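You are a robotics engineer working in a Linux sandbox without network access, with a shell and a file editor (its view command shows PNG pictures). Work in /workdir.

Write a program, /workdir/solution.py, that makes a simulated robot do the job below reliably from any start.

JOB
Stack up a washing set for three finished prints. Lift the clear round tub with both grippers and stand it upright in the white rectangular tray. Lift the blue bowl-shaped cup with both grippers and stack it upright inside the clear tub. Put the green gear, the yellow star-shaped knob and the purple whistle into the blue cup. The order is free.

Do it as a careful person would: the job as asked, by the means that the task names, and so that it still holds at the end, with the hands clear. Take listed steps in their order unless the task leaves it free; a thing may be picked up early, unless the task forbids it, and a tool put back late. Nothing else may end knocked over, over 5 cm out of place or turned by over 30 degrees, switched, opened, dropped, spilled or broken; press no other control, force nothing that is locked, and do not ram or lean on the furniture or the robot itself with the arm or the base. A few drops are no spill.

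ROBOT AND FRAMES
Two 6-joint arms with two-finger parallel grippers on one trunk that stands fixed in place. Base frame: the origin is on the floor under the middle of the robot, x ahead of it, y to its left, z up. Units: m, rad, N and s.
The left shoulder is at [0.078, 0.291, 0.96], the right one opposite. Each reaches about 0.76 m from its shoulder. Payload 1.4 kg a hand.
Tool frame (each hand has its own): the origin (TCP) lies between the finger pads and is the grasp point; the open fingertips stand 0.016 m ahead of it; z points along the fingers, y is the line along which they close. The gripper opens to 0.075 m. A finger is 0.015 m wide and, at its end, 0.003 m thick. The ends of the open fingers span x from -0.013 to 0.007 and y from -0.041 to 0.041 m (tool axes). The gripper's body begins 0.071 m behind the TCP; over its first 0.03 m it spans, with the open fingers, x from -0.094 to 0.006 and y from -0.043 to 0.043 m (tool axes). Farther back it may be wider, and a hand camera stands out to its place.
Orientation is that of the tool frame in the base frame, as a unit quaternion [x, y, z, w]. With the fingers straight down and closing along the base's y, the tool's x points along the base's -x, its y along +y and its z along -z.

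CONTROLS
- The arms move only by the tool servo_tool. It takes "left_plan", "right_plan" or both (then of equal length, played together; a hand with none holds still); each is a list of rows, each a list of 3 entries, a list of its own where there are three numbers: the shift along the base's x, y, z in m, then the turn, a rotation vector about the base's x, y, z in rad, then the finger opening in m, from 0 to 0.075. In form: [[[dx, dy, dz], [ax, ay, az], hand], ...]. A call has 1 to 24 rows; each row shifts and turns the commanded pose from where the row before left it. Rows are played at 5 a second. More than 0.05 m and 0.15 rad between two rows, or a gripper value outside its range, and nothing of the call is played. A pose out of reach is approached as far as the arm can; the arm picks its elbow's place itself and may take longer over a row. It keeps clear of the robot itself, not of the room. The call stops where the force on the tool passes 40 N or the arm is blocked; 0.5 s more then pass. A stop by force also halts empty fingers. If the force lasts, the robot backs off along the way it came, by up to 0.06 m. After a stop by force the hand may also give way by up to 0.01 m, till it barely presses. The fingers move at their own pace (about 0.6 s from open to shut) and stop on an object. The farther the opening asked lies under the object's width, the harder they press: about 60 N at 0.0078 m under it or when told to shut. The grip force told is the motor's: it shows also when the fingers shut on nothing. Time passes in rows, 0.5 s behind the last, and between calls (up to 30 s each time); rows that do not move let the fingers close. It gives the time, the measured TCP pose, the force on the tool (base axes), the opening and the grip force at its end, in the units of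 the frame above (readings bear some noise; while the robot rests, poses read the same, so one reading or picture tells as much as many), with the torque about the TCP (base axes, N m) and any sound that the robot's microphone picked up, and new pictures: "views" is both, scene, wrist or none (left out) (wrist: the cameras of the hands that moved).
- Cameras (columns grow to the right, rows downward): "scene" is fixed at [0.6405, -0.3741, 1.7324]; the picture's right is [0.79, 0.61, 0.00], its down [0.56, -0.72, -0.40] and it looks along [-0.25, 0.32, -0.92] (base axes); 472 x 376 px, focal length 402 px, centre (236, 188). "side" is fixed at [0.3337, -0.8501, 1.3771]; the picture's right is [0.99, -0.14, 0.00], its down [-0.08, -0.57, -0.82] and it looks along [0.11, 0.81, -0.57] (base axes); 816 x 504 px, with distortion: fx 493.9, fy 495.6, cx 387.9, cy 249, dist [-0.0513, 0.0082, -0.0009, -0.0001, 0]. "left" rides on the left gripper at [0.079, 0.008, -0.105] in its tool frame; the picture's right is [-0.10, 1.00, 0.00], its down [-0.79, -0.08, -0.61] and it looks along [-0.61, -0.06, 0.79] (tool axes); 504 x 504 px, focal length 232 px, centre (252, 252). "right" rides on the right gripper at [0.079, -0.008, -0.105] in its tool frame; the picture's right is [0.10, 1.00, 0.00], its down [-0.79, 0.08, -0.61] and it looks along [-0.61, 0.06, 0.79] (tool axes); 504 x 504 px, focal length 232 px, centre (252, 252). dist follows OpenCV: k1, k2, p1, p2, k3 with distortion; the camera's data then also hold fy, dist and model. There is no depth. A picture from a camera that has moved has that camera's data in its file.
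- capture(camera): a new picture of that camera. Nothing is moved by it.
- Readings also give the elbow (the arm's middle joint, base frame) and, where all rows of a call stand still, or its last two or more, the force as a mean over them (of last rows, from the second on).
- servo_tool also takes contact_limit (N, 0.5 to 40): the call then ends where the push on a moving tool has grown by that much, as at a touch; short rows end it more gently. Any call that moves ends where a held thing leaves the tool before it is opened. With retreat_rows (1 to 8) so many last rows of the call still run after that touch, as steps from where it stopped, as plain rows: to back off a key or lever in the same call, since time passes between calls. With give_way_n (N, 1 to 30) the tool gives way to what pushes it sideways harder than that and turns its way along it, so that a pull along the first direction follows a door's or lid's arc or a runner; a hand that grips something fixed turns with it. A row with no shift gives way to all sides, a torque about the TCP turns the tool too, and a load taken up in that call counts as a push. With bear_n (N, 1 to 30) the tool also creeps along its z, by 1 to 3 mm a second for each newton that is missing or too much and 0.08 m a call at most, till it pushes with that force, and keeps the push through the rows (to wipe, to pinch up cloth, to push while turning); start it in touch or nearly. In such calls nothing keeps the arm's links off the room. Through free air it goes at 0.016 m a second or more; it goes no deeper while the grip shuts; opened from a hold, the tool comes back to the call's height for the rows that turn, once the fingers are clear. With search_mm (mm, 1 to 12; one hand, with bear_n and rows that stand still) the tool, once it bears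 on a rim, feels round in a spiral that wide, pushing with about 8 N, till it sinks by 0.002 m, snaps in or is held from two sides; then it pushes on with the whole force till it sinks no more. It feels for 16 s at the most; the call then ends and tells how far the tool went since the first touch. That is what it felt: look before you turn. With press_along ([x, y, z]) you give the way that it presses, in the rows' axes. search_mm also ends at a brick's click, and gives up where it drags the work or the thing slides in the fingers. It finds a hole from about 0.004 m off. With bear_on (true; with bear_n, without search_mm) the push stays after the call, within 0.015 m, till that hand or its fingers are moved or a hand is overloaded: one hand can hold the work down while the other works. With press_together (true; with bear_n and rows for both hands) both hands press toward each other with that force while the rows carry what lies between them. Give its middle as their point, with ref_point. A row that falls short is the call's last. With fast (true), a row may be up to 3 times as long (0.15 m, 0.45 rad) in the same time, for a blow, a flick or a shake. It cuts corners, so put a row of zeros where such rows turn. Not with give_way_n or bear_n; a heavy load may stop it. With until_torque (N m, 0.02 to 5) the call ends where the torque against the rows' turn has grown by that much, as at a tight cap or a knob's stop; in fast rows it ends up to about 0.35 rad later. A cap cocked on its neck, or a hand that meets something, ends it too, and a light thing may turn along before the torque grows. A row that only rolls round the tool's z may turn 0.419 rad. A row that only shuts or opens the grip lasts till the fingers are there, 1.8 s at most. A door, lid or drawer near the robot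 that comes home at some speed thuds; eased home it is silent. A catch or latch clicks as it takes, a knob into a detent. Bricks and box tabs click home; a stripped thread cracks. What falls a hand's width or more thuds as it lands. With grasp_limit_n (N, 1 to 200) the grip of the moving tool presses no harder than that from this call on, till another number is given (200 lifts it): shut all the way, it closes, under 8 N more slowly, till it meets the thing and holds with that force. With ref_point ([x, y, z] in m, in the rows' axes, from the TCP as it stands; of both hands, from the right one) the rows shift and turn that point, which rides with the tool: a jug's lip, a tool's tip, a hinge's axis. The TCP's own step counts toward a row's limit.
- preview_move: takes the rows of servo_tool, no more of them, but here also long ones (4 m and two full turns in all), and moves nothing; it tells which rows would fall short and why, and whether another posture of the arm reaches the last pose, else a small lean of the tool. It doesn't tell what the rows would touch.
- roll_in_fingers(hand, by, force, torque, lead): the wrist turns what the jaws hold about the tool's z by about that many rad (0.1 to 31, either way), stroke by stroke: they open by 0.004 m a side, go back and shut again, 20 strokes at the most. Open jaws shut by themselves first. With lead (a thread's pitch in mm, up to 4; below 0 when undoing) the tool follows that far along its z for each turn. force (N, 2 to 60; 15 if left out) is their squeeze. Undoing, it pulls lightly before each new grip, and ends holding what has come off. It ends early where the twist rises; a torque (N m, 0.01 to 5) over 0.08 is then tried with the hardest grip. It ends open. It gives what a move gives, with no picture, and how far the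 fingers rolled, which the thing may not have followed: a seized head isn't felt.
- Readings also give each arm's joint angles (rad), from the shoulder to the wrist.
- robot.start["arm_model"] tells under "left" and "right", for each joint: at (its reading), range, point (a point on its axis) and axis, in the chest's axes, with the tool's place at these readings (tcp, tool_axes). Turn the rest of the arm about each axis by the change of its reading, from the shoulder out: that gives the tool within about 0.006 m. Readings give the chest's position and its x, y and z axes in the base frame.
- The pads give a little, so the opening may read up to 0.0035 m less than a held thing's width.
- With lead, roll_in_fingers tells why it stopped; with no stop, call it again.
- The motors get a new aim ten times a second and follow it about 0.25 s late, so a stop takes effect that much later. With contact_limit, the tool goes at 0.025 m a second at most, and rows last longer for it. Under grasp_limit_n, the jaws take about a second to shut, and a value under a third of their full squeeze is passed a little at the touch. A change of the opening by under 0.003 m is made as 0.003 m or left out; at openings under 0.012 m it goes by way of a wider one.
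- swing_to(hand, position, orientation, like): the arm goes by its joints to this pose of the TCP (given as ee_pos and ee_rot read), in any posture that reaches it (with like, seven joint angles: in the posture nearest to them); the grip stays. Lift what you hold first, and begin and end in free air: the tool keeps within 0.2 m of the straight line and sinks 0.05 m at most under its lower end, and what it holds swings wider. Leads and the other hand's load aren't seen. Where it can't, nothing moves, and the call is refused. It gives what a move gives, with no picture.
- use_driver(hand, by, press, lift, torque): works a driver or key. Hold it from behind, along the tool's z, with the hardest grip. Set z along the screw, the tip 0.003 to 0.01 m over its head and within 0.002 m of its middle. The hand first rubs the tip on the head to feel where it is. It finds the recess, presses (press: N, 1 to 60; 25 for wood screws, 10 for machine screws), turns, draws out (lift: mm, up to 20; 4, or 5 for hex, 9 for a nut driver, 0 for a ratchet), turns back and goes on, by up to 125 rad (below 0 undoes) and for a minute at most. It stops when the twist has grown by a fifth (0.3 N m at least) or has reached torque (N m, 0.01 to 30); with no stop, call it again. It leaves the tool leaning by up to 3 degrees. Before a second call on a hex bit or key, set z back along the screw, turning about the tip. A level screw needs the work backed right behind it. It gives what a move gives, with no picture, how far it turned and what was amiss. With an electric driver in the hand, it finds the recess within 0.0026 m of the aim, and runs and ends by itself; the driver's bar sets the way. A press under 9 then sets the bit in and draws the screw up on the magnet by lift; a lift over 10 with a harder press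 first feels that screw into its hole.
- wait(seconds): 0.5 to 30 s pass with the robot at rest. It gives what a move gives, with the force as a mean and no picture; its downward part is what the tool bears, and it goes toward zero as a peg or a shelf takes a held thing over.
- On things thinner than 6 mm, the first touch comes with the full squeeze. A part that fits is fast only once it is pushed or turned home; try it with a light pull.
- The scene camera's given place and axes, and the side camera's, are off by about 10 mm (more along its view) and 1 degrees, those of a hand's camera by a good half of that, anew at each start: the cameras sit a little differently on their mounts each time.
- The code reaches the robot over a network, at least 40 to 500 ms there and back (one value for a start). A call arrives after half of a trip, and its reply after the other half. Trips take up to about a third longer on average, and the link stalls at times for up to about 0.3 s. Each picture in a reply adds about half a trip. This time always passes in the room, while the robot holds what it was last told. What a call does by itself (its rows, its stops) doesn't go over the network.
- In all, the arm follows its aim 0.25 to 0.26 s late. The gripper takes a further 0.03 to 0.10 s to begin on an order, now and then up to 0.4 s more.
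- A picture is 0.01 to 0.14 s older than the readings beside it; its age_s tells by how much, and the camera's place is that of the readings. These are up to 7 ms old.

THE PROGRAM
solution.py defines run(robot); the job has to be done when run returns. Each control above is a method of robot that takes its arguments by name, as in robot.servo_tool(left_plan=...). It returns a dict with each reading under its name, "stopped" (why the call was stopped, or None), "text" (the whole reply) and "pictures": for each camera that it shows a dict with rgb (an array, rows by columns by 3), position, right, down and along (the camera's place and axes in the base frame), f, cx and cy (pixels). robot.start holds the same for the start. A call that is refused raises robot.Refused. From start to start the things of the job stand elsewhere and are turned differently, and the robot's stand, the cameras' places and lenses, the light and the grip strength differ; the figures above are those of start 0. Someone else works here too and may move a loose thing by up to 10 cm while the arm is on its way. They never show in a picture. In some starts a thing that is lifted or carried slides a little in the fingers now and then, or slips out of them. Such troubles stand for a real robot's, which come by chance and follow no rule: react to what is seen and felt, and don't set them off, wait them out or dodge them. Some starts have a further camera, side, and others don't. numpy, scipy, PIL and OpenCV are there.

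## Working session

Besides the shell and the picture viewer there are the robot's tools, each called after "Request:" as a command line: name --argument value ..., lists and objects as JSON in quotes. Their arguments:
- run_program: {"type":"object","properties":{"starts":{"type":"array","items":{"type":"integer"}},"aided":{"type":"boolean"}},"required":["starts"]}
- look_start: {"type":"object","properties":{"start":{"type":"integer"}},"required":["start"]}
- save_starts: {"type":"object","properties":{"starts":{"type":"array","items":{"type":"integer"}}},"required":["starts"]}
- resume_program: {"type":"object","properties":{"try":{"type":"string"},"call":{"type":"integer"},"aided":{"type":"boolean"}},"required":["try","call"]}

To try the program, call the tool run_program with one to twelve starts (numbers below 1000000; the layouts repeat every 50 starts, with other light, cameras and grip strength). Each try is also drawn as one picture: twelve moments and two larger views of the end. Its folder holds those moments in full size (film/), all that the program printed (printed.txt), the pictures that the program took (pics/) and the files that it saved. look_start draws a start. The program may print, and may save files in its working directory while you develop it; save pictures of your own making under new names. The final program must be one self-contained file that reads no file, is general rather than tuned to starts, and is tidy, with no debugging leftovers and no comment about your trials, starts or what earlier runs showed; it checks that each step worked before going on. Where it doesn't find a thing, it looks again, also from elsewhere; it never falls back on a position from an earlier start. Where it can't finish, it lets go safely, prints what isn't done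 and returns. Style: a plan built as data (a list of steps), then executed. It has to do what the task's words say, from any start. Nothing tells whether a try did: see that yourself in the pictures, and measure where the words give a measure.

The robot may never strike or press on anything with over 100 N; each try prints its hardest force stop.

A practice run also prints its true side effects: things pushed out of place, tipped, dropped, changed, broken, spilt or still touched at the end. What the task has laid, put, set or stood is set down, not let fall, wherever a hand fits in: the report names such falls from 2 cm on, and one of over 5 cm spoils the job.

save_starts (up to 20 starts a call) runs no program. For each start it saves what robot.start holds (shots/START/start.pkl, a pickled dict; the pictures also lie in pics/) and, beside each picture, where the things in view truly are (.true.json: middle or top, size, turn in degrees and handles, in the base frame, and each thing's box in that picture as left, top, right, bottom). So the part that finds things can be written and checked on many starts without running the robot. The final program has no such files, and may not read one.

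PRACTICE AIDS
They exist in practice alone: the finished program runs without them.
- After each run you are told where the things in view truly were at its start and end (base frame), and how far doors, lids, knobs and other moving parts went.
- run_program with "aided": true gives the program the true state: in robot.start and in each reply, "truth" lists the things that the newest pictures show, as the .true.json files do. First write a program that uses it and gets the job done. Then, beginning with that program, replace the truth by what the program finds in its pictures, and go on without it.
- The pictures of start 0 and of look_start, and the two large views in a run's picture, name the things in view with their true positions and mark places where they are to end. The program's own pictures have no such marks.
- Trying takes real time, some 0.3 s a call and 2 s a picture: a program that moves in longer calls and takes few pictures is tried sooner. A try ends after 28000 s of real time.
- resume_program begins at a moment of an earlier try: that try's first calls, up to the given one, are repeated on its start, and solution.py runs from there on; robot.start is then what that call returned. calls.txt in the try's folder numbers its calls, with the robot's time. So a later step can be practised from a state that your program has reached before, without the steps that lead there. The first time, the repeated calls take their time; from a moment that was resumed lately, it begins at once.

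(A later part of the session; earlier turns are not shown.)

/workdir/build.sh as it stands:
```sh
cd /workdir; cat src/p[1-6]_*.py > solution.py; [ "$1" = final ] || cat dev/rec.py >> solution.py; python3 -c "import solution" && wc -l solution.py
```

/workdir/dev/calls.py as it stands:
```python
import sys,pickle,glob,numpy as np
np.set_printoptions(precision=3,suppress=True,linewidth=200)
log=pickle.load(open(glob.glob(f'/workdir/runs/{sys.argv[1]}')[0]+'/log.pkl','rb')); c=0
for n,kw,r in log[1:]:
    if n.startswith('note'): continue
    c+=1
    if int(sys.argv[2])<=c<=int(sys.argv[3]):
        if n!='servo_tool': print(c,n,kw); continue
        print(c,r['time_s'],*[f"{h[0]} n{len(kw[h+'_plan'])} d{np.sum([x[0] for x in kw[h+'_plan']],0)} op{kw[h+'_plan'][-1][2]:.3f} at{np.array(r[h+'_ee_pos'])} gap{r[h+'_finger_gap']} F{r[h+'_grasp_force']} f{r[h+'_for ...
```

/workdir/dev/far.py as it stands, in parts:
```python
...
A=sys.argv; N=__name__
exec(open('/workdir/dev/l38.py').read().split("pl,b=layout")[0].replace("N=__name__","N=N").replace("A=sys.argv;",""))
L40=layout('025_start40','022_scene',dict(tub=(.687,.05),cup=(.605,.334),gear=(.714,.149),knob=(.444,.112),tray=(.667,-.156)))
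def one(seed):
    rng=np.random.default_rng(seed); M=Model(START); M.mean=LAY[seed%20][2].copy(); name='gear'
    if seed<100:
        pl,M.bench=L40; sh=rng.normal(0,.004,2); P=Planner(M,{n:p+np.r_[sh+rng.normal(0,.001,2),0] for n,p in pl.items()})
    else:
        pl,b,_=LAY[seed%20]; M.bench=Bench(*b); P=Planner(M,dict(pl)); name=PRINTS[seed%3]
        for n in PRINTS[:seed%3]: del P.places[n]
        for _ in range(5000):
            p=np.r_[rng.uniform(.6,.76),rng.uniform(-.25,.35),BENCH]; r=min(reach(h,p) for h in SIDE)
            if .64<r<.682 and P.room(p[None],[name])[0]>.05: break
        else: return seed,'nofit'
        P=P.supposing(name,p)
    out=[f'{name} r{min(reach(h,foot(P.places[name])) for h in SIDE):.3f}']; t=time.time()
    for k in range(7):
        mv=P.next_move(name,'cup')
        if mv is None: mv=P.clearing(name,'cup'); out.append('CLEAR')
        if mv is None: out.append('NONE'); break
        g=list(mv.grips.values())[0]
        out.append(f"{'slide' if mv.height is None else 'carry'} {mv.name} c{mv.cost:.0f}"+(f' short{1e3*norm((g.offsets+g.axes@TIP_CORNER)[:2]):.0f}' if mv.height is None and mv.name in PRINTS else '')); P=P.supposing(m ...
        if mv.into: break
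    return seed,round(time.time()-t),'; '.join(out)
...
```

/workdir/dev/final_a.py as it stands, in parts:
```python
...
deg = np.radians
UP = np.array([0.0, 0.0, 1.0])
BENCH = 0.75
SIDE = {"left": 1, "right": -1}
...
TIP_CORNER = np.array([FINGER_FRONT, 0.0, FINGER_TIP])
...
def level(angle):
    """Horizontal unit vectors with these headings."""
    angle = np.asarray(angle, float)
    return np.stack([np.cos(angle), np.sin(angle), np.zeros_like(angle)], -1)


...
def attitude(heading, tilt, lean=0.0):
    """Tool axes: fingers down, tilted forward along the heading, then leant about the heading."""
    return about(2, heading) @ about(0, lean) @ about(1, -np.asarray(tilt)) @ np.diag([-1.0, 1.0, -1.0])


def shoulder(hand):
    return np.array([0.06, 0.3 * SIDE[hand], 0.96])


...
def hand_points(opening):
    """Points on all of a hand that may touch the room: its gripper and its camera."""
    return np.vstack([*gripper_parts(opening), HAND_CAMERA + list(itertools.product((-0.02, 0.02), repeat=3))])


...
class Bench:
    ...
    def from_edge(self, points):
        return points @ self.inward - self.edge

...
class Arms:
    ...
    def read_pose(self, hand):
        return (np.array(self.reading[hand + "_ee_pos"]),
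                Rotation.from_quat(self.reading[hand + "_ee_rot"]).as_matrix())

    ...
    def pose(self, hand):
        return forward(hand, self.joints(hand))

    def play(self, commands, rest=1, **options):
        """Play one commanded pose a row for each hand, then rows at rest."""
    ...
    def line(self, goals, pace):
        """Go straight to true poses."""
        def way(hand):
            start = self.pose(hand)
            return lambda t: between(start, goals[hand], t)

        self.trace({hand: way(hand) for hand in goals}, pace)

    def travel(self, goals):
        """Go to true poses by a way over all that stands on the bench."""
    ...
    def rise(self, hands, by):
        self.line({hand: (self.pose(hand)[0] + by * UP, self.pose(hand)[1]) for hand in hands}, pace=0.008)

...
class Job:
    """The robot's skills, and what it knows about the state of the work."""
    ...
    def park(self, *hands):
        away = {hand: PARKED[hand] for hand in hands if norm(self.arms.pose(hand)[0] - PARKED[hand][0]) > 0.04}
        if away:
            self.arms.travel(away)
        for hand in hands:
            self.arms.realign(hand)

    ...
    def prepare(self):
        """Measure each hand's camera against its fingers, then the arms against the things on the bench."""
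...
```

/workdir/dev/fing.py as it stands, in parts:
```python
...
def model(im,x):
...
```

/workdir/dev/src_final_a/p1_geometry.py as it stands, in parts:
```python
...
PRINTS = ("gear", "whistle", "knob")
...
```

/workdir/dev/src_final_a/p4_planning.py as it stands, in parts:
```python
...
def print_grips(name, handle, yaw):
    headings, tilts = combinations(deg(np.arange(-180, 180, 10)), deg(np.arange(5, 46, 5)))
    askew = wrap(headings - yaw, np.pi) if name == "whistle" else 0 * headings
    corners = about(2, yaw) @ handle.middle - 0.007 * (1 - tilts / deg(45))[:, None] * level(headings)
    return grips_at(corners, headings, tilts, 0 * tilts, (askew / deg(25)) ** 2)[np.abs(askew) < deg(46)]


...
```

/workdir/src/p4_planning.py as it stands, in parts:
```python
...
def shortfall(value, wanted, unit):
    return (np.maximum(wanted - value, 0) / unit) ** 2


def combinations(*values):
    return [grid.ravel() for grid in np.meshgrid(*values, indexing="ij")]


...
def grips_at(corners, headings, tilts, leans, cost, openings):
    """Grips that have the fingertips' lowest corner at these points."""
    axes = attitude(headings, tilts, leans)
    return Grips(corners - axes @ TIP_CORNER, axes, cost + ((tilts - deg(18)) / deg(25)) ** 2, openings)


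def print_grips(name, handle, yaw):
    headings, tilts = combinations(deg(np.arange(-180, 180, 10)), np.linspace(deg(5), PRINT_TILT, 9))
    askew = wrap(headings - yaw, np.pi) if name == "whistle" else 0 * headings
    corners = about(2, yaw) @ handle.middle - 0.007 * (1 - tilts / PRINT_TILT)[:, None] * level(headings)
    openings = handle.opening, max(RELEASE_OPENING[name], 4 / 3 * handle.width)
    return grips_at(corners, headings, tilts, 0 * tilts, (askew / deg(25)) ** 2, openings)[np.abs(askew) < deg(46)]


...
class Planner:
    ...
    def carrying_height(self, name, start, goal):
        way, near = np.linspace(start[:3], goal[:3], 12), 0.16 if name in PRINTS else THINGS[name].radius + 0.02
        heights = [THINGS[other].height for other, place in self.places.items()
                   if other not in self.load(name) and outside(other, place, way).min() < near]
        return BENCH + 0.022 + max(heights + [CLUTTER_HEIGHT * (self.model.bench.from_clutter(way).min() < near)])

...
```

```bash
cd /workdir; sed -i 's/.replace("A=sys.argv;","")/.replace("A=sys.argv; ","")/' dev/far.py; export OMP_NUM_THREADS=1 OPENBLAS_NUM_THREADS=1; timeout 570 python3 dev/far.py "list(range(8))+list(range(100,130))"
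```

```text
0 7 gear r0.672; slide gear c15 short8; carry gear c1; carry gear c0
1 7 gear r0.672; slide gear c17 short12; carry gear c1; carry gear c0
2 8 gear r0.672; slide gear c18 short8; carry gear c1; carry gear c0
3 6 gear r0.682; slide gear c26 short12; carry gear c1
4 8 gear r0.670; slide gear c13 short8; carry gear c1; carry gear c0
5 7 gear r0.669; slide gear c9 short4; carry gear c1; carry gear c0
6 6 gear r0.671; slide gear c14 short8; carry gear c1; carry gear c0
7 6 gear r0.671; slide gear c14 short8; carry gear c1; carry gear c0
100 42 whistle r0.672; CLEAR; slide tub c0; slide whistle c31 short4; carry whistle c2; carry whistle c0
101 3 knob r0.665; slide knob c3 short0; carry knob c1; slide cup c12; carry knob c0
102 52 gear r0.643; CLEAR; slide tray c0; carry gear c16; slide cup c0; carry gear c0
103 5 whistle r0.658; slide whistle c1 short0; carry whistle c6
104 0 knob r0.646; carry knob c2
105 3 gear r0.644; carry gear c1; slide cup c0; carry gear c1
106 2 whistle r0.670; slide whistle c4 short4; carry whistle c7; carry whistle c4
107 0 knob r0.655; carry knob c2
108 4 gear r0.655; carry gear c2; slide cup c2; carry gear c0
109 1 whistle r0.651; carry whistle c3; carry whistle c1
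110 10 knob r0.681; CLEAR; slide tray c0; slide knob c56 short20; slide cup c2; carry knob c1
111 2 gear r0.656; carry gear c17; carry gear c31
112 12 whistle r0.668; CLEAR; slide tub c0; slide whistle c40 short0; carry whistle c3; carry whistle c0
113 11 knob r0.657; CLEAR; slide tub c0; carry knob c5; carry knob c0
114 8 gear r0.658; slide cup c0; carry gear c10; carry gear c0
115 1 whistle r0.679; slide whistle c17 short8; carry whistle c1; carry whistle c1
116 1 knob r0.640; carry knob c1; carry knob c0
117 12 gear r0.664; slide gear c6 short0; carry gear c1; carry gear c0
118 36 whistle r0.640; slide whistle c10 short0; CLEAR; NONE
119 2 knob r0.674; slide knob c47 short20; carry knob c1
120 67 gear r0.667; CLEAR; slide tub c0; slide gear c39 short4; carry gear c1; carry gear c0
121 1 whistle r0.640; carry whistle c1; slide cup c12; carry whistle c0
122 26 knob r0.670; CLEAR; slide tray c0; slide knob c40 short20; carry knob c1; carry knob c1
123 76 gear r0.671; CLEAR; carry whistle c1; slide gear c5 short4; slide cup c0; carry gear c0
124 1 whistle r0.643; carry whistle c1; carry whistle c1
125 1 knob r0.666; carry knob c11; carry knob c1
126 2 gear r0.662; carry gear c9; carry gear c7
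127 2 whistle r0.662; slide whistle c2 short0; carry whistle c1; carry whistle c1
128 3 knob r0.646; carry knob c1; slide cup c2; carry knob c0
129 6 gear r0.673; slide gear c6 short4; carry gear c8
```

Request:
run_program --starts '[40,90,140,88,47]' --aided true

```text
start 40: the program ran to its end; ended at 606 s after 214 calls; force stops 0; side effects: none; picture: runs/026_start40/film.png
truly, at the start (base frame, m): wash tub middle [0.687, 0.05, 0.795], turned 0.0 degrees; done output tray top [0.667, -0.156, 0.753], turned -87.0 degrees; weighing cup middle [0.605, 0.334, 0.78], turned 44.0 degrees; wash tub top [0.687, 0.05, 0.752], turned 0.0 degrees; printed gear middle [0.714, 0.149, 0.759], turned -94.0 degrees; printed knob middle [0.444, 0.112, 0.763], turned -18.0 degrees; printed whistle middle [0.499, 0.244, 0.758], turned 14.0 degrees
truly, at the end (base frame, m): wash tub middle [0.665, -0.111, 0.799], turned -18.0 degrees; done output tray top [0.667, -0.149, 0.753], turned -86.0 degrees; weighing cup middle [0.671, -0.113, 0.788], turned 9.0 degrees; wash tub top [0.665, -0.111, 0.756], turned -18.0 degrees; printed gear middle [0.734, 0.139, 0.759], turned -98.0 degrees; printed knob middle [0.666, -0.102, 0.791], turned -54.0 degrees; printed whistle middle [0.668, -0.112, 0.77], turned -23.0 degrees
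truly, parts that move: hot air gun trigger slides from 0 (shut) to 6 (open) mm: -0 at the start, -0 to -0 on the way, -0 at the end; yellow housing pilot wall slides from 0 (shut) to 6 (open) mm: 0 at the start, 0 to 0 on the way, 0 at the end; teal housing pilot wall slides from 0 (shut) to 6 (open) mm: 0 at the start, 0 to 0 on the way, 0 at the end; red roller wheel crush rib slides from 0 (shut) to 6 (open) mm: 0 at the start, 0 to 0 on the way, 0 at the end; white roller wheel crush rib slides from 0 (shut) to 6 (open) mm: 0 at the start, 0 to 0 on the way, 0 at the end; insert press power switch turns from -7 (shut) to 7 (open) degrees: -7 at the start, -7 to -7 on the way, -7 at the end; filament dryer material dial turns from 0 (shut) to 120 (open) degrees: 0 at the start, 0 to 0 on the way, 0 at the end; nozzle cleaner power switch turns from -7 (shut) to 7 (open) degrees: -7 at the start, -7 to -7 on the way, -7 at the end
put the gear into the cup: the gear is not held
put the gear into the cup: the gear is not held
put the gear into the cup: the gear is not held
put the gear into the cup: no way within the arms' reach is free
put the gear into the cup: no way within the arms' reach is free
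put the gear into the cup: no way within the arms' reach is free
put the gear into the cup: no way within the arms' reach is free
put the gear into the cup: no way within the arms' reach is free
put the gear into the cup: no way within the arms' reach is free
put the gear into the cup: no way within the arms' reach is free
Not done: put the gear into the cup
cpu 289

start 90: the program ran to its end; ended at 635 s after 185 calls; force stops 0; side effects: none; picture: runs/026_start90/film.png
truly, at the start (base frame, m): wash tub middle [0.687, 0.05, 0.795], turned 0.0 degrees; done output tray top [0.667, -0.156, 0.753], turned -87.0 degrees; weighing cup middle [0.605, 0.334, 0.78], turned 44.0 degrees; wash tub top [0.687, 0.05, 0.752], turned 0.0 degrees; printed gear middle [0.714, 0.149, 0.759], turned -94.0 degrees; printed knob middle [0.444, 0.112, 0.763], turned -18.0 degrees; printed whistle middle [0.499, 0.244, 0.758], turned 14.0 degrees
truly, at the end (base frame, m): wash tub middle [0.659, -0.125, 0.799], turned 5.0 degrees; done output tray top [0.665, -0.157, 0.753], turned -86.0 degrees; weighing cup middle [0.662, -0.123, 0.788], turned 9.0 degrees; wash tub top [0.659, -0.125, 0.756], turned 5.0 degrees; printed gear middle [0.732, 0.145, 0.759], turned -115.0 degrees; printed knob middle [0.663, -0.122, 0.791], turned -52.0 degrees; printed whistle middle [0.663, -0.12, 0.77], turned -20.0 degrees
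truly, parts that move: hot air gun trigger slides from 0 (shut) to 6 (open) mm: -0 at the start, -0 to -0 on the way, -0 at the end; yellow housing pilot wall slides from 0 (shut) to 6 (open) mm: 0 at the start, 0 to 0 on the way, 0 at the end; teal housing pilot wall slides from 0 (shut) to 6 (open) mm: 0 at the start, 0 to 0 on the way, 0 at the end; red roller wheel crush rib slides from 0 (shut) to 6 (open) mm: 0 at the start, 0 to 0 on the way, 0 at the end; insert press power switch turns from -7 (shut) to 7 (open) degrees: -7 at the start, -7 to -7 on the way, -7 at the end; filament dryer material dial turns from 0 (shut) to 120 (open) degrees: 0 at the start, 0 to 0 on the way, 0 at the end; white roller wheel crush rib slides from 0 (shut) to 6 (open) mm: 0 at the start, 0 to 0 on the way, 0 at the end; nozzle cleaner power switch turns from -7 (shut) to 7 (open) degrees: -7 at the start, -7 to -7 on the way, -7 at the end
put the gear into the cup: the gear is not held
put the gear into the cup: no way within the arms' reach is free
put the gear into the cup: no way within the arms' reach is free
put the gear into the cup: no way within the arms' reach is free
put the gear into the cup: no way within the arms' reach is free
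put the gear into the cup: no way within the arms' reach is free
put the gear into the cup: no way within the arms' reach is free
put the gear into the cup: no way within the arms' reach is free
put the gear into the cup: no way within the arms' reach is free
put the gear into the cup: no way within the arms' reach is free
put the knob into the cup: the knob is not held
Not done: put the gear into the cup
cpu 332

start 140: the program ran to its end; ended at 634 s after 185 calls; force stops 0; side effects: none; picture: runs/026_start140/film.png
truly, at the start (base frame, m): wash tub middle [0.687, 0.05, 0.795], turned 0.0 degrees; done output tray top [0.667, -0.156, 0.753], turned -87.0 degrees; weighing cup middle [0.605, 0.334, 0.78], turned 44.0 degrees; wash tub top [0.687, 0.05, 0.752], turned 0.0 degrees; printed gear middle [0.714, 0.149, 0.759], turned -94.0 degrees; printed knob middle [0.444, 0.112, 0.763], turned -18.0 degrees; printed whistle middle [0.499, 0.244, 0.758], turned 14.0 degrees
truly, at the end (base frame, m): wash tub middle [0.665, -0.109, 0.799], turned 5.0 degrees; done output tray top [0.666, -0.144, 0.753], turned -85.0 degrees; weighing cup middle [0.668, -0.11, 0.788], turned 14.0 degrees; wash tub top [0.665, -0.109, 0.756], turned 5.0 degrees; printed gear middle [0.737, 0.143, 0.759], turned -85.0 degrees; printed knob middle [0.668, -0.095, 0.783], turned -46.0 degrees; printed whistle middle [0.663, -0.126, 0.77], turned -5.0 degrees
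truly, parts that move: hot air gun trigger slides from 0 (shut) to 6 (open) mm: -0 at the start, -0 to -0 on the way, -0 at the end; yellow housing pilot wall slides from 0 (shut) to 6 (open) mm: 0 at the start, 0 to 0 on the way, 0 at the end; teal housing pilot wall slides from 0 (shut) to 6 (open) mm: 0 at the start, 0 to 0 on the way, 0 at the end; red roller wheel crush rib slides from 0 (shut) to 6 (open) mm: 0 at the start, 0 to 0 on the way, 0 at the end; insert press power switch turns from -7 (shut) to 7 (open) degrees: -7 at the start, -7 to -7 on the way, -7 at the end; filament dryer material dial turns from 0 (shut) to 120 (open) degrees: 0 at the start, 0 to 0 on the way, 0 at the end; white roller wheel crush rib slides from 0 (shut) to 6 (open) mm: 0 at the start, 0 to 0 on the way, 0 at the end; nozzle cleaner power switch turns from -7 (shut) to 7 (open) degrees: -7 at the start, -7 to -7 on the way, -7 at the end
put the gear into the cup: the gear is not held
put the gear into the cup: no way within the arms' reach is free
put the gear into the cup: no way within the arms' reach is free
put the gear into the cup: no way within the arms' reach is free
put the gear into the cup: no way within the arms' reach is free
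put the gear into the cup: no way within the arms' reach is free
put the gear into the cup: no way within the arms' reach is free
put the gear into the cup: no way within the arms' reach is free
put the gear into the cup: no way within the arms' reach is free
put the gear into the cup: no way within the arms' reach is free
put the knob into the cup: the knob is not held
Not done: put the gear into the cup
cpu 375

start 88: the program ran to its end; ended at 445 s after 199 calls; force stops 0; side effects: none; picture: runs/026_start88/film.png
truly, at the start (base frame, m): wash tub middle [0.658, -0.062, 0.795], turned 5.0 degrees; done output tray top [0.577, -0.305, 0.753], turned -20.0 degrees; weighing cup middle [0.591, 0.158, 0.78], turned 10.0 degrees; wash tub top [0.658, -0.062, 0.752], turned 5.0 degrees; printed gear middle [0.676, 0.068, 0.759], turned 179.0 degrees; printed knob middle [0.491, -0.142, 0.763], turned 87.0 degrees; printed whistle middle [0.477, 0.148, 0.758], turned -111.0 degrees; output tray middle [0.577, -0.305, 0.77], turned -20.0 degrees
truly, at the end (base frame, m): wash tub middle [0.542, -0.295, 0.799], turned 8.0 degrees; done output tray top [0.575, -0.302, 0.753], turned -19.0 degrees; weighing cup middle [0.545, -0.296, 0.788], turned 34.0 degrees; wash tub top [0.542, -0.295, 0.756], turned 8.0 degrees; printed gear middle [0.55, -0.297, 0.771], turned -159.0 degrees; printed knob middle [0.549, -0.295, 0.809], turned 108.0 degrees; printed whistle middle [0.549, -0.292, 0.788], turned -104.0 degrees; output tray middle [0.575, -0.302, 0.77], turned -19.0 degrees
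truly, parts that move: red roller wheel crush rib slides from 0 (shut) to 6 (open) mm: 0 at the start, 0 to 0 on the way, 0 at the end; white roller wheel crush rib slides from 0 (shut) to 6 (open) mm: 0 at the start, 0 to 0 on the way, 0 at the end; insert press power switch turns from -7 (shut) to 7 (open) degrees: -7 at the start, -7 to -7 on the way, -7 at the end
The washing set is stacked.
cpu 44

start 47: the program ran to its end; ended at 376 s after 191 calls; force stops 0; side effects: none; picture: runs/026_start47/film.png
truly, at the start (base frame, m): wash tub middle [0.598, -0.125, 0.795], turned 93.0 degrees; done output tray top [0.589, -0.426, 0.753], turned 89.0 degrees; weighing cup middle [0.67, 0.105, 0.78], turned -97.0 degrees; wash tub top [0.598, -0.125, 0.752], turned 93.0 degrees; printed gear middle [0.466, -0.042, 0.759], turned -54.0 degrees; printed knob middle [0.453, -0.179, 0.763], turned 114.0 degrees; printed whistle middle [0.545, -0.002, 0.758], turned -18.0 degrees
truly, at the end (base frame, m): wash tub middle [0.59, -0.397, 0.799], turned 92.0 degrees; done output tray top [0.59, -0.427, 0.753], turned 89.0 degrees; weighing cup middle [0.598, -0.394, 0.788], turned -92.0 degrees; wash tub top [0.59, -0.397, 0.756], turned 92.0 degrees; printed gear middle [0.599, -0.393, 0.771], turned -42.0 degrees; printed knob middle [0.585, -0.404, 0.79], turned 124.0 degrees; printed whistle middle [0.605, -0.387, 0.778], turned -11.0 degrees; output tray middle [0.59, -0.427, 0.77], turned 89.0 degrees
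truly, parts that move: yellow housing pilot wall slides from 0 (shut) to 6 (open) mm: 0 at the start, 0 to 0 on the way, 0 at the end; red roller wheel crush rib slides from 0 (shut) to 6 (open) mm: 0 at the start, 0 to 0 on the way, 0 at the end; white roller wheel crush rib slides from 0 (shut) to 6 (open) mm: 0 at the start, 0 to 0 on the way, 0 at the end; insert press power switch turns from -7 (shut) to 7 (open) degrees: -7 at the start, -7 to -7 on the way, -7 at the end; hot air gun trigger slides from 0 (shut) to 6 (open) mm: -0 at the start, -0 to -0 on the way, -0 at the end
The washing set is stacked.
cpu 38
```

```bash
cd /workdir; export OMP_NUM_THREADS=1 OPENBLAS_NUM_THREADS=1; for s in 40 90 140; do python3 dev/show.py 026_start$s 2 | grep -v "no way" | awk '$1+0>=18' | head -$([ $s = 40 ] && echo 22 || echo 8) | cut -c1-170; done; python3 dev/calls.py 026_start40 19 30 | cut -c1-150;  python3 dev/calls.py 026_start90 19 30| cut -c1-150; python3 dev/show.py 026_start88 1 | head -8; python3 dev/show.py 026_start47 1 | head -6; python3 dev/calls.py 026_start47 21 28 | cut -c1-150
```

```text
18        scene cup[ 3 -2] gea[ 2 -1] kno[ 4 -1] tra[ 3 -1] tub[ 1 -2] whi[ 4 -1] 
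18        scene  
18 31s slide gear [0.716 0.148]->[0.665 0.155] z0 T0 ['l h-25 t45 l0'] c19.6
20    confirm gear
21        left gea[ 8 -4] MISS cup knob whistle
27   !! the gear is not held
28      release at [0.725, 0.141, 0.759] foot 0 tilt 0 gap [0.0]
33        scene cup[ 9 -3] gea[ 7 -3] kno[ 7 -1] tra[ 4 -4] tub[ 3 -5] whi[ 8 -2] 
33        scene  
33 65s slide gear [0.732 0.138]->[0.62 0.14] z0 T0 ['l h-15 t45 l0'] c34.3
35    confirm gear
36        left gea[ 9 -3] MISS cup knob whistle
41   !! the gear is not held
42      release at [0.726, 0.141, 0.759] foot 0 tilt 0 gap [0.0]
47        scene cup[ 9 -3] gea[ 7 -4] kno[ 7 -2] tra[ 4 -4] tub[ 4 -5] whi[ 8 -2] 
47        scene  
47 96s slide gear [0.733 0.137]->[0.65  0.125] z0 T0 ['l h-15 t45 l0'] c35.6
49    confirm gear
50        left gea[ 6 -3] MISS cup knob whistle
55   !! the gear is not held
56      release at [0.734, 0.139, 0.759] foot 0 tilt 0 gap [0.0]
61        scene cup[ 8 -3] gea[ 7 -4] kno[ 7 -2] tra[ 4 -4] tub[ 3 -5] whi[ 8 -2] 
18        scene cup[ 8 -2] gea[ 7 -3] kno[6 0] tra[ 3 -3] tub[ 4 -3] whi[8 0] 
18        scene  
18 33s slide gear [0.721 0.146]->[0.605 0.155] z0 T0 ['l h-15 t45 l0'] c24.3
20    confirm gear
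21        left gea[10 -4] MISS cup knob whistle
24   !! the gear is not held
25      release at [0.731, 0.145, 0.759] foot 0 tilt 0 gap [0.0]
30        scene cup[11 -2] gea[ 9 -5] kno[7 0] tra[ 4 -5] tub[ 6 -4] whi[10 -1] 
18        scene cup[5 1] gea[4 0] kno[4 1] tra[ 3 -1] tub[ 3 -1] whi[5 2] 
18        scene  
18 34s slide gear [0.718 0.149]->[0.605 0.155] z0 T0 ['l h-15 t45 l0'] c19.9
20    confirm gear
21        left gea[ 9 -2] MISS cup knob whistle
24   !! the gear is not held
25      release at [0.737, 0.143, 0.759] foot 0 tilt 0 gap [0.0]
30        scene cup[ 9 -1] gea[ 8 -2] kno[7 0] tra[ 4 -3] tub[ 5 -4] whi[8 1] 
19 42.8 l n21 d[ 0.435 -0.171 -0.137] op0.075 at[0.677 0.163 0.878] gap0.075 F0.1 f[-5.3, 1.5, -0.3]  
20 44.4 l n5 d[ 0.019 -0.002 -0.058] op0.075 at[0.701 0.158 0.831] gap0.075 F0.1 f[0.7, 0.8, 2.9]  
21 capture {'camera': 'left'}
22 46.4 l n6 d[ 0.005 -0.004 -0.02 ] op0.075 at[0.704 0.153 0.802] gap0.075 F0.2 f[2.6, -0.6, 1.1]  
23 48.2 l n6 d[-0.002  0.002 -0.039] op0.075 at[0.701 0.155 0.764] gap0.075 F0.1 f[-6.8, 0.7, 2.6]  
24 49.2 l n2 d[ 0.002 -0.002 -0.   ] op0.075 at[0.705 0.154 0.761] gap0.075 F0.1 f[4.9, -0.9, 0.0]  
25 50.1 l n2 d[ 0.002 -0.002  0.016] op0.075 at[0.703 0.154 0.76 ] gap0.075 F0.2 f[0.6, 0.0, -0.9]  
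26 51.1 l n2 d[-0.     0.     0.004] op0.075 at[0.702 0.154 0.762] gap0.075 F0.0 f[5.5, -0.2, -2.2]  
27 55.0 l n3 d[0. 0. 0.] op0.000 at[0.701 0.153 0.766] gap0.0 F22.1 f[-0.5, -0.2, -1.9]  
28 capture {'camera': 'scene'}
29 56.5 l n3 d[0. 0. 0.] op0.026 at[0.702 0.152 0.768] gap0.026 F0.1 f[-0.2, 0.9, -1.3]  
30 58.3 l n6 d[0.    0.002 0.035] op0.026 at[0.701 0.154 0.794] gap0.026 F0.0 f[2.5, -0.6, -1.6]  
19 43.9 l n21 d[ 0.437 -0.176 -0.137] op0.075 at[0.677 0.156 0.879] gap0.0749 F0.1 f[-2.5, 1.5, 0.9]  
20 45.6 l n5 d[ 0.017  0.001 -0.058] op0.075 at[0.696 0.154 0.823] gap0.0749 F0.1 f[-5.0, 1.0, 0.8]  
21 capture {'camera': 'left'}
22 47.7 l n5 d[ 0.004 -0.001 -0.021] op0.075 at[0.701 0.153 0.8  ] gap0.0749 F0.1 f[-14.0, 2.6, 2.2]  
23 49.6 l n6 d[-0.003 -0.    -0.039] op0.075 at[0.701 0.153 0.764] gap0.0749 F0.1 f[-4.1, 0.5, 2.4]  
24 53.7 l n3 d[0. 0. 0.] op0.000 at[0.699 0.153 0.76 ] gap0.0 F37.5 f[-1.7, 1.1, 1.1]  
25 capture {'camera': 'scene'}
26 55.4 l n3 d[0. 0. 0.] op0.026 at[0.699 0.153 0.76 ] gap0.0259 F0.0 f[0.6, -0.2, 0.3]  
27 57.3 l n6 d[ 0.004 -0.001  0.046] op0.026 at[0.698 0.154 0.785] gap0.0259 F0.1 f[0.9, 0.1, -1.8]  
28 59.4 l n7 d[-0.023  0.005  0.091] op0.026 at[0.677 0.158 0.877] gap0.0259 F0.1 f[0.7, 0.1, -2.2]  
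29 64.1 l n20 d[-0.434  0.173  0.119] op0.026 at[0.247 0.331 1.01 ] gap0.0259 F0.2 f[4.0, -0.1, 2.2]  
30 capture {'camera': 'scene'}
== /workdir/runs/026_start88
18 37s slide cup [0.593 0.158]->[0.59  0.185] z0 T0 ['l h-90 t20 l7'] c0.0
26      release at [0.586, 0.182, 0.781] foot 0 tilt 1 gap [0.0027]
31 71s carry gear [0.678 0.067]->[0.545 0.065] z0 T0 ['l h-20 t45 l0'] c7.5
42      release at [0.544, 0.064, 0.759] foot 0 tilt 0 gap [0.0159]
47 110s carry gear [0.546 0.063]->[0.59  0.182] z3 T0 ['l h-30 t25 l0'] c0.1
60      release at [0.589, 0.18, 0.763] foot 4 tilt 0 gap [0.0161]
65 149s carry whistle [0.478 0.147]->[0.587 0.183] z23 T-22 ['l h60 t25 l0'] c0.5
== /workdir/runs/026_start47
18 33s slide cup [0.674 0.107]->[0.605 0.14 ] z0 T0 ['l h15 t40 l-7'] c0.9
26      release at [0.601, 0.136, 0.781] foot 0 tilt 1 gap [0.0042]
31 60s carry gear [ 0.471 -0.039]->[0.604 0.139] z9 T0 ['l h-30 t30 l0'] c0.5
44      release at [0.6, 0.135, 0.768] foot 9 tilt 0 gap [0.0158]
49 96s carry whistle [0.549 0.003]->[0.601 0.14 ] z26 T0 ['l h-20 t35 l0'] c0.8
21 capture {'camera': 'left'}
22 44.0 l n5 d[-0.     0.005 -0.025] op0.028 at[0.653 0.15  0.85 ] gap0.0283 F0.0 f[0.2, -0.1, 2.1]  
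23 45.8 l n6 d[-0.001 -0.002 -0.036] op0.028 at[0.653 0.149 0.811] gap0.0283 F0.1 f[-2.9, 0.3, 0.2]  
24 48.6 l n3 d[0. 0. 0.] op0.000 at[0.654 0.15  0.809] gap0.0042 F28.6 f[-2.6, 0.6, 1.6]  
25 51.5 l n11 d[-0.064  0.031  0.013] op0.000 at[0.587 0.18  0.809] gap0.0042 F28.5 f[5.1, -2.8, -1.2]  
26 capture {'camera': 'scene'}
27 53.1 l n3 d[0. 0. 0.] op0.010 at[0.586 0.18  0.809] gap0.0103 F0.1 f[4.6, -2.5, -1.0]  
28 55.0 l n6 d[-0.    -0.001  0.032] op0.010 at[0.585 0.18  0.837] gap0.0103 F0.1 f[-0.5, -0.1, -2.7]  
```

```bash
cd /workdir; mv src dev/src_fetch; cp -r dev/src_final_a src; sh build.sh final; cmp solution.py dev/final_a.py && echo restored; cat > dev/touch.py <<'E'

# ---- dev only: how low does the hand get at each tilt
def _run(robot):
    job=Job(robot); job.prepare(); P=job.planner; A=job.arms
    for hand in SIDE:
        best=None
        for az in deg(np.arange(-45,46,3)):
            for r in (.58,.6,.62,.64):
                c=shoulder(hand)*[1,1,0]+r*level(az)+[0,0,BENCH]; ax=attitude(az,deg(58))
                pts=c-ax@TIP_CORNER+hand_points(.03)@ax.T
                room=min(P.room(pts,[]).min(),job.model.bench.from_edge(pts).min()-.01)
                if best is None or room>best[0]: best=room,c,az
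        room,c,az=best; print(hand,'room %.3f'%room,c)
        if room<.02: continue
        for tilt in (35,50,55,60):
            ax=attitude(az,deg(tilt)); pose=lambda z:(c-ax@TIP_CORNER+z*UP,ax)
            A.travel({hand:pose(.06)}); A.line({hand:pose(.04 if tilt>52 else .02)},pace=.008); out=[]
            for k in range(16):
                A.play({hand:[(A.aim[hand][0]-.004*UP,A.aim[hand][1])]},rest=1)
                p,R=A.pose(hand); lead=A.read_pose(hand)[0][2]-A.aim[hand][0][2]
                out.append('%.1f/%.0f/%.1f'%(((p+R@TIP_CORNER)[2]-BENCH)*1e3,lead*1e3,np.degrees(np.arccos(-R[2,2]))))
                if lead>.021: break
            print(' ',tilt,'corner/lead/tilt',*out[-8:],'fz',A.reading[hand+'_force'][2]); A.rise([hand],.04)
        job.park(hand)
E
sh build.sh; cat dev/touch.py >> solution.py; python3 -c "import solution"
```

```text
1647 solution.py
restored
1693 solution.py
```

Request:
run_program --starts '[90,96]' --aided true

```text
start 90: the program ran to its end; ended at 214 s after 142 calls; force stops 0; side effects: none; picture: runs/027_start90/film.png
truly, at the start (base frame, m): wash tub middle [0.687, 0.05, 0.795], turned 0.0 degrees; done output tray top [0.667, -0.156, 0.753], turned -87.0 degrees; weighing cup middle [0.605, 0.334, 0.78], turned 44.0 degrees; wash tub top [0.687, 0.05, 0.752], turned 0.0 degrees; printed gear middle [0.714, 0.149, 0.759], turned -94.0 degrees; printed knob middle [0.444, 0.112, 0.763], turned -18.0 degrees; printed whistle middle [0.499, 0.244, 0.758], turned 14.0 degrees
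truly, at the end (base frame, m): wash tub middle [0.687, 0.05, 0.795], turned 0.0 degrees; done output tray top [0.667, -0.156, 0.753], turned -87.0 degrees; weighing cup middle [0.605, 0.334, 0.78], turned 44.0 degrees; wash tub top [0.687, 0.05, 0.752], turned 0.0 degrees; printed gear middle [0.714, 0.149, 0.759], turned -94.0 degrees; printed knob middle [0.444, 0.112, 0.763], turned -18.0 degrees; printed whistle middle [0.499, 0.244, 0.758], turned 14.0 degrees
truly, parts that move: hot air gun trigger slides from 0 (shut) to 6 (open) mm: -0 at the start, -0 to -0 on the way, -0 at the end; yellow housing pilot wall slides from 0 (shut) to 6 (open) mm: 0 at the start, 0 to 0 on the way, 0 at the end; teal housing pilot wall slides from 0 (shut) to 6 (open) mm: 0 at the start, 0 to 0 on the way, 0 at the end; filament dryer material dial turns from 0 (shut) to 120 (open) degrees: 0 at the start, 0 to 0 on the way, 0 at the end; filament dryer lid turns from 0 (shut) to 95 (open) degrees: -0 at the start, -0 to -0 on the way, -0 at the end; spool scale tare button slides from 0 (shut) to 2 (open) mm: -0 at the start, -0 to -0 on the way, -0 at the end; spool tag writer power switch turns from -7 (shut) to 7 (open) degrees: -7 at the start, -7 to -7 on the way, -7 at the end
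left room 0.050 [0.65  0.492 0.75 ]
  35 corner/lead/tilt 17.4/10/34.9 13.5/10/35.0 10.0/10/35.0 6.3/10/35.0 2.6/11/35.1 2.2/15/35.0 2.1/19/35.1 2.2/22/35.2 fz 6.6
  50 corner/lead/tilt 17.0/9/49.7 11.4/9/49.6 6.4/7/49.4 4.8/9/49.7 1.9/11/49.8 2.4/14/50.1 1.9/18/50.4 1.9/22/50.7 fz 7.0
  55 corner/lead/tilt 13.5/7/54.2 9.7/6/54.2 4.9/6/54.2 2.5/6/54.3 2.3/10/54.7 1.9/14/55.1 2.2/18/55.3 1.7/21/55.3 fz 9.7
  60 corner/lead/tilt 21.0/6/59.5 16.4/5/59.3 14.1/6/59.4 14.1/10/59.4 14.1/13/59.4 13.7/17/59.4 12.8/21/59.2 12.3/24/59.0 fz 13.8
right room 0.085 [ 0.669 -0.498  0.75 ]
  35 corner/lead/tilt 13.1/8/34.7 9.8/9/35.0 3.2/6/34.7 -1.1/6/34.8 -1.5/10/34.7 -2.6/13/34.7 -0.9/17/34.9 -1.3/21/34.9 fz 4.6
  50 corner/lead/tilt 11.3/9/49.6 8.8/10/49.8 2.7/8/49.5 0.4/9/49.8 -0.7/13/49.9 -1.1/16/50.1 -0.8/20/50.4 -2.1/23/50.9 fz 5.8
  55 corner/lead/tilt 9.2/5/54.4 6.8/6/54.7 2.9/6/54.7 0.0/7/54.7 -0.6/11/55.0 -0.8/14/55.5 -1.4/18/55.8 -2.1/22/55.8 fz 6.5
  60 corner/lead/tilt 23.0/8/59.8 17.3/6/59.6 13.7/6/59.7 10.4/7/59.5 9.8/11/59.5 9.8/14/59.5 9.1/18/59.4 8.3/21/59.3 fz 12.3
cpu 4

start 96: the program ran to its end; ended at 229 s after 148 calls; force stops 0; side effects: none; picture: runs/027_start96/film.png
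truly, at the start (base frame, m): wash tub middle [0.605, 0.108, 0.795], turned -9.0 degrees; done output tray top [0.508, -0.305, 0.753], turned -174.0 degrees; weighing cup middle [0.534, 0.244, 0.78], turned 168.0 degrees; wash tub top [0.605, 0.108, 0.752], turned -9.0 degrees; printed gear middle [0.446, 0.047, 0.759], turned 153.0 degrees; printed knob middle [0.426, -0.09, 0.763], turned 105.0 degrees; printed whistle middle [0.447, 0.137, 0.758], turned 172.0 degrees; output tray middle [0.508, -0.305, 0.77], turned -174.0 degrees
truly, at the end (base frame, m): wash tub middle [0.605, 0.108, 0.795], turned -9.0 degrees; done output tray top [0.508, -0.305, 0.753], turned -174.0 degrees; weighing cup middle [0.534, 0.244, 0.78], turned 168.0 degrees; wash tub top [0.605, 0.108, 0.752], turned -9.0 degrees; printed gear middle [0.446, 0.047, 0.759], turned 153.0 degrees; printed knob middle [0.426, -0.09, 0.763], turned 105.0 degrees; printed whistle middle [0.447, 0.137, 0.758], turned 172.0 degrees; output tray middle [0.508, -0.305, 0.77], turned -174.0 degrees
truly, parts that move: hot air gun trigger slides from 0 (shut) to 6 (open) mm: -0 at the start, -0 to -0 on the way, -0 at the end; yellow housing pilot wall slides from 0 (shut) to 6 (open) mm: 0 at the start, 0 to 0 on the way, 0 at the end; red roller wheel crush rib slides from 0 (shut) to 6 (open) mm: 0 at the start, 0 to 0 on the way, 0 at the end; white roller wheel crush rib slides from 0 (shut) to 6 (open) mm: 0 at the start, 0 to 0 on the way, 0 at the end; filament dryer power switch turns from -7 (shut) to 7 (open) degrees: -7 at the start, -7 to -7 on the way, -7 at the end; filament dryer material dial turns from 0 (shut) to 120 (open) degrees: 0 at the start, 0 to 0 on the way, 0 at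 the end; filament dryer lid turns from 0 (shut) to 95 (open) degrees: -0 at the start, -0 to -0 on the way, -0 at the end; insert press power switch turns from -7 (shut) to 7 (open) degrees: -7 at the start, -7 to -7 on the way, -7 at the end
left room 0.054 [0.645 0.56  0.75 ]
  35 corner/lead/tilt 4.6/3/34.4 1.0/4/34.6 -1.9/5/34.8 -0.4/10/35.3 -1.0/13/35.3 -1.3/17/35.5 -2.9/21/35.3 -2.5/25/35.5 fz 6.2
  50 corner/lead/tilt 9.7/7/49.4 5.3/7/49.3 1.8/7/49.4 -0.5/9/49.7 -1.5/13/49.7 -2.0/16/50.1 -1.1/20/50.6 -1.9/24/50.9 fz 5.8
  55 corner/lead/tilt 9.9/7/54.5 6.6/6/54.6 2.7/7/54.6 0.1/8/54.8 -0.5/11/55.1 -1.2/15/55.4 -1.6/19/56.0 -1.4/22/56.2 fz 7.3
  60 corner/lead/tilt 18.7/4/59.6 11.6/3/59.2 9.0/4/59.3 9.7/7/59.6 9.3/11/59.6 8.4/15/59.6 7.5/18/59.4 7.8/22/59.4 fz 11.7
right room 0.072 [ 0.645 -0.56   0.75 ]
  35 corner/lead/tilt -2.3/-3/34.2 -1.4/1/34.4 -2.3/5/34.3 -2.1/9/34.6 -1.9/13/35.1 -2.1/16/35.2 -3.0/20/35.2 -3.2/24/35.3 fz 5.7
  50 corner/lead/tilt 10.1/7/49.4 4.7/6/49.3 1.5/7/49.3 -2.2/7/49.4 -2.1/11/49.6 -2.6/15/50.1 -2.5/18/50.4 -3.0/22/50.8 fz 5.0
  55 corner/lead/tilt 9.0/6/54.4 4.0/5/54.2 0.8/6/54.4 -1.4/7/54.4 -2.3/11/54.8 -2.0/14/55.3 -2.7/18/55.2 -3.0/22/55.2 fz 8.9
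  60 corner/lead/tilt 22.0/7/59.4 15.9/4/59.1 10.6/3/59.0 10.0/7/59.4 9.4/10/59.4 9.4/14/59.4 9.8/18/59.5 8.9/21/59.4 fz 11.1
cpu 4
```

```bash
cd /workdir; python3 - <<'E'
p='src/p4_planning.py'; s=open(p).read()
def sub(a,b):
    global s
    assert s.count(a)==1,(s.count(a),a); s=s.replace(a,b)
sub('''def print_grips(name, handle, yaw):
    headings, tilts = combinations(deg(np.arange(-180, 180, 10)), deg(np.arange(5, 46, 5)))
''','''def print_grips(name, handle, yaw):
    """Grips across a handle; the flattest reach farthest, but bring the hand's camera close to the bench."""
    headings, tilts = combinations(deg(np.arange(-180, 180, 10)), deg(np.arange(5, 56, 5)))
''')
sub('''    return grips_at(corners, headings, tilts, 0 * tilts, (askew / deg(25)) ** 2)[np.abs(askew) < deg(46)]
''','''    cost = (askew / deg(25)) ** 2 + shortfall(deg(45), tilts, deg(5))
    return grips_at(corners, headings, tilts, 0 * tilts, cost)[np.abs(askew) < deg(46)]
''')
sub("0.16 if name in PRINTS","0.18 if name in PRINTS")
open(p,'w').write(s)
E
sh build.sh; sed -i 's/.64<r<.682/.64<r<.692/; s/+(f. short{1e3.*else ..))/+f" t{np.degrees(np.arccos(-g.axes[2,2])):.0f}")/' dev/far.py; export OMP_NUM_THREADS=1 OPENBLAS_NUM_THREADS=1; timeout 570 python3 dev/far.py "list(range(8))+list(range(100,130))"
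```

```text
1695 solution.py
0 2 gear r0.672; carry gear c4 t50; carry gear c0 t25
1 2 gear r0.672; carry gear c5 t50; carry gear c0 t25
2 2 gear r0.672; carry gear c5 t50; carry gear c0 t25
3 2 gear r0.682; carry gear c7 t55; carry gear c0 t30
4 2 gear r0.670; carry gear c5 t50; carry gear c0 t30
5 2 gear r0.669; carry gear c3 t50; carry gear c0 t30
6 2 gear r0.671; carry gear c4 t50; carry gear c0 t25
7 2 gear r0.671; carry gear c5 t50; carry gear c0 t25
100 4 whistle r0.672; slide cup c0 t21; carry whistle c7 t55; carry whistle c1 t30
101 3 knob r0.665; carry knob c3 t50; slide cup c12 t65; carry knob c0 t30
102 79 gear r0.643; CLEAR; slide tray c0 t15; carry gear c6 t55; slide cup c0 t36; carry gear c0 t30
103 1 whistle r0.658; carry whistle c7 t50; carry whistle c4 t35
104 0 knob r0.646; carry knob c2 t45
105 4 gear r0.644; carry gear c1 t45; slide cup c0 t36; carry gear c1 t30
106 15 whistle r0.670; CLEAR; NONE
107 0 knob r0.655; carry knob c2 t45
108 4 gear r0.655; carry gear c2 t45; slide cup c2 t50; carry gear c0 t25
109 1 whistle r0.651; carry whistle c3 t45; carry whistle c1 t35
110 8 knob r0.687; CLEAR; slide tray c0 t15; carry knob c23 t55; slide cup c2 t55; carry knob c0 t30
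111 4 gear r0.656; carry gear c10 t50; carry gear c31 t40
112 2 whistle r0.668; carry whistle c19 t55; carry whistle c0 t30
113 2 knob r0.657; carry knob c6 t50; carry knob c0 t20
114 7 gear r0.658; slide cup c0 t21; carry gear c7 t55; carry gear c1 t30
115 1 whistle r0.679; carry whistle c4 t50; carry whistle c1 t30
116 2 knob r0.640; carry knob c1 t45; carry knob c0 t30
117 2 gear r0.664; carry gear c8 t50; carry gear c0 t20
118 43 whistle r0.640; CLEAR; NONE
119 1 knob r0.674; carry knob c7 t55; carry knob c0 t35
120 2 gear r0.667; carry gear c19 t55; carry gear c9 t30
121 3 whistle r0.640; carry whistle c1 t45; slide cup c12 t65; carry whistle c0 t20
122 29 knob r0.670; CLEAR; slide tray c0 t15; carry knob c12 t55; carry knob c1 t40
123 4 gear r0.671; slide cup c0 t36; carry gear c6 t55; carry gear c0 t30
124 2 whistle r0.643; carry whistle c1 t45; carry whistle c1 t35
125 2 knob r0.666; carry knob c3 t50; carry knob c1 t40
126 2 gear r0.662; carry gear c3 t50; carry gear c7 t35
127 1 whistle r0.662; carry whistle c4 t50; carry whistle c1 t35
128 3 knob r0.689; carry knob c6 t55; slide cup c2 t50; carry knob c0 t25
129 2 gear r0.673; carry gear c3 t50; carry gear c8 t35
```

```bash
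cd /workdir; sh build.sh; printf '\nPLAN=PLAN[:3]; MOVES_PER_STEP=5\n' >> solution.py
```

```text
1695 solution.py
```

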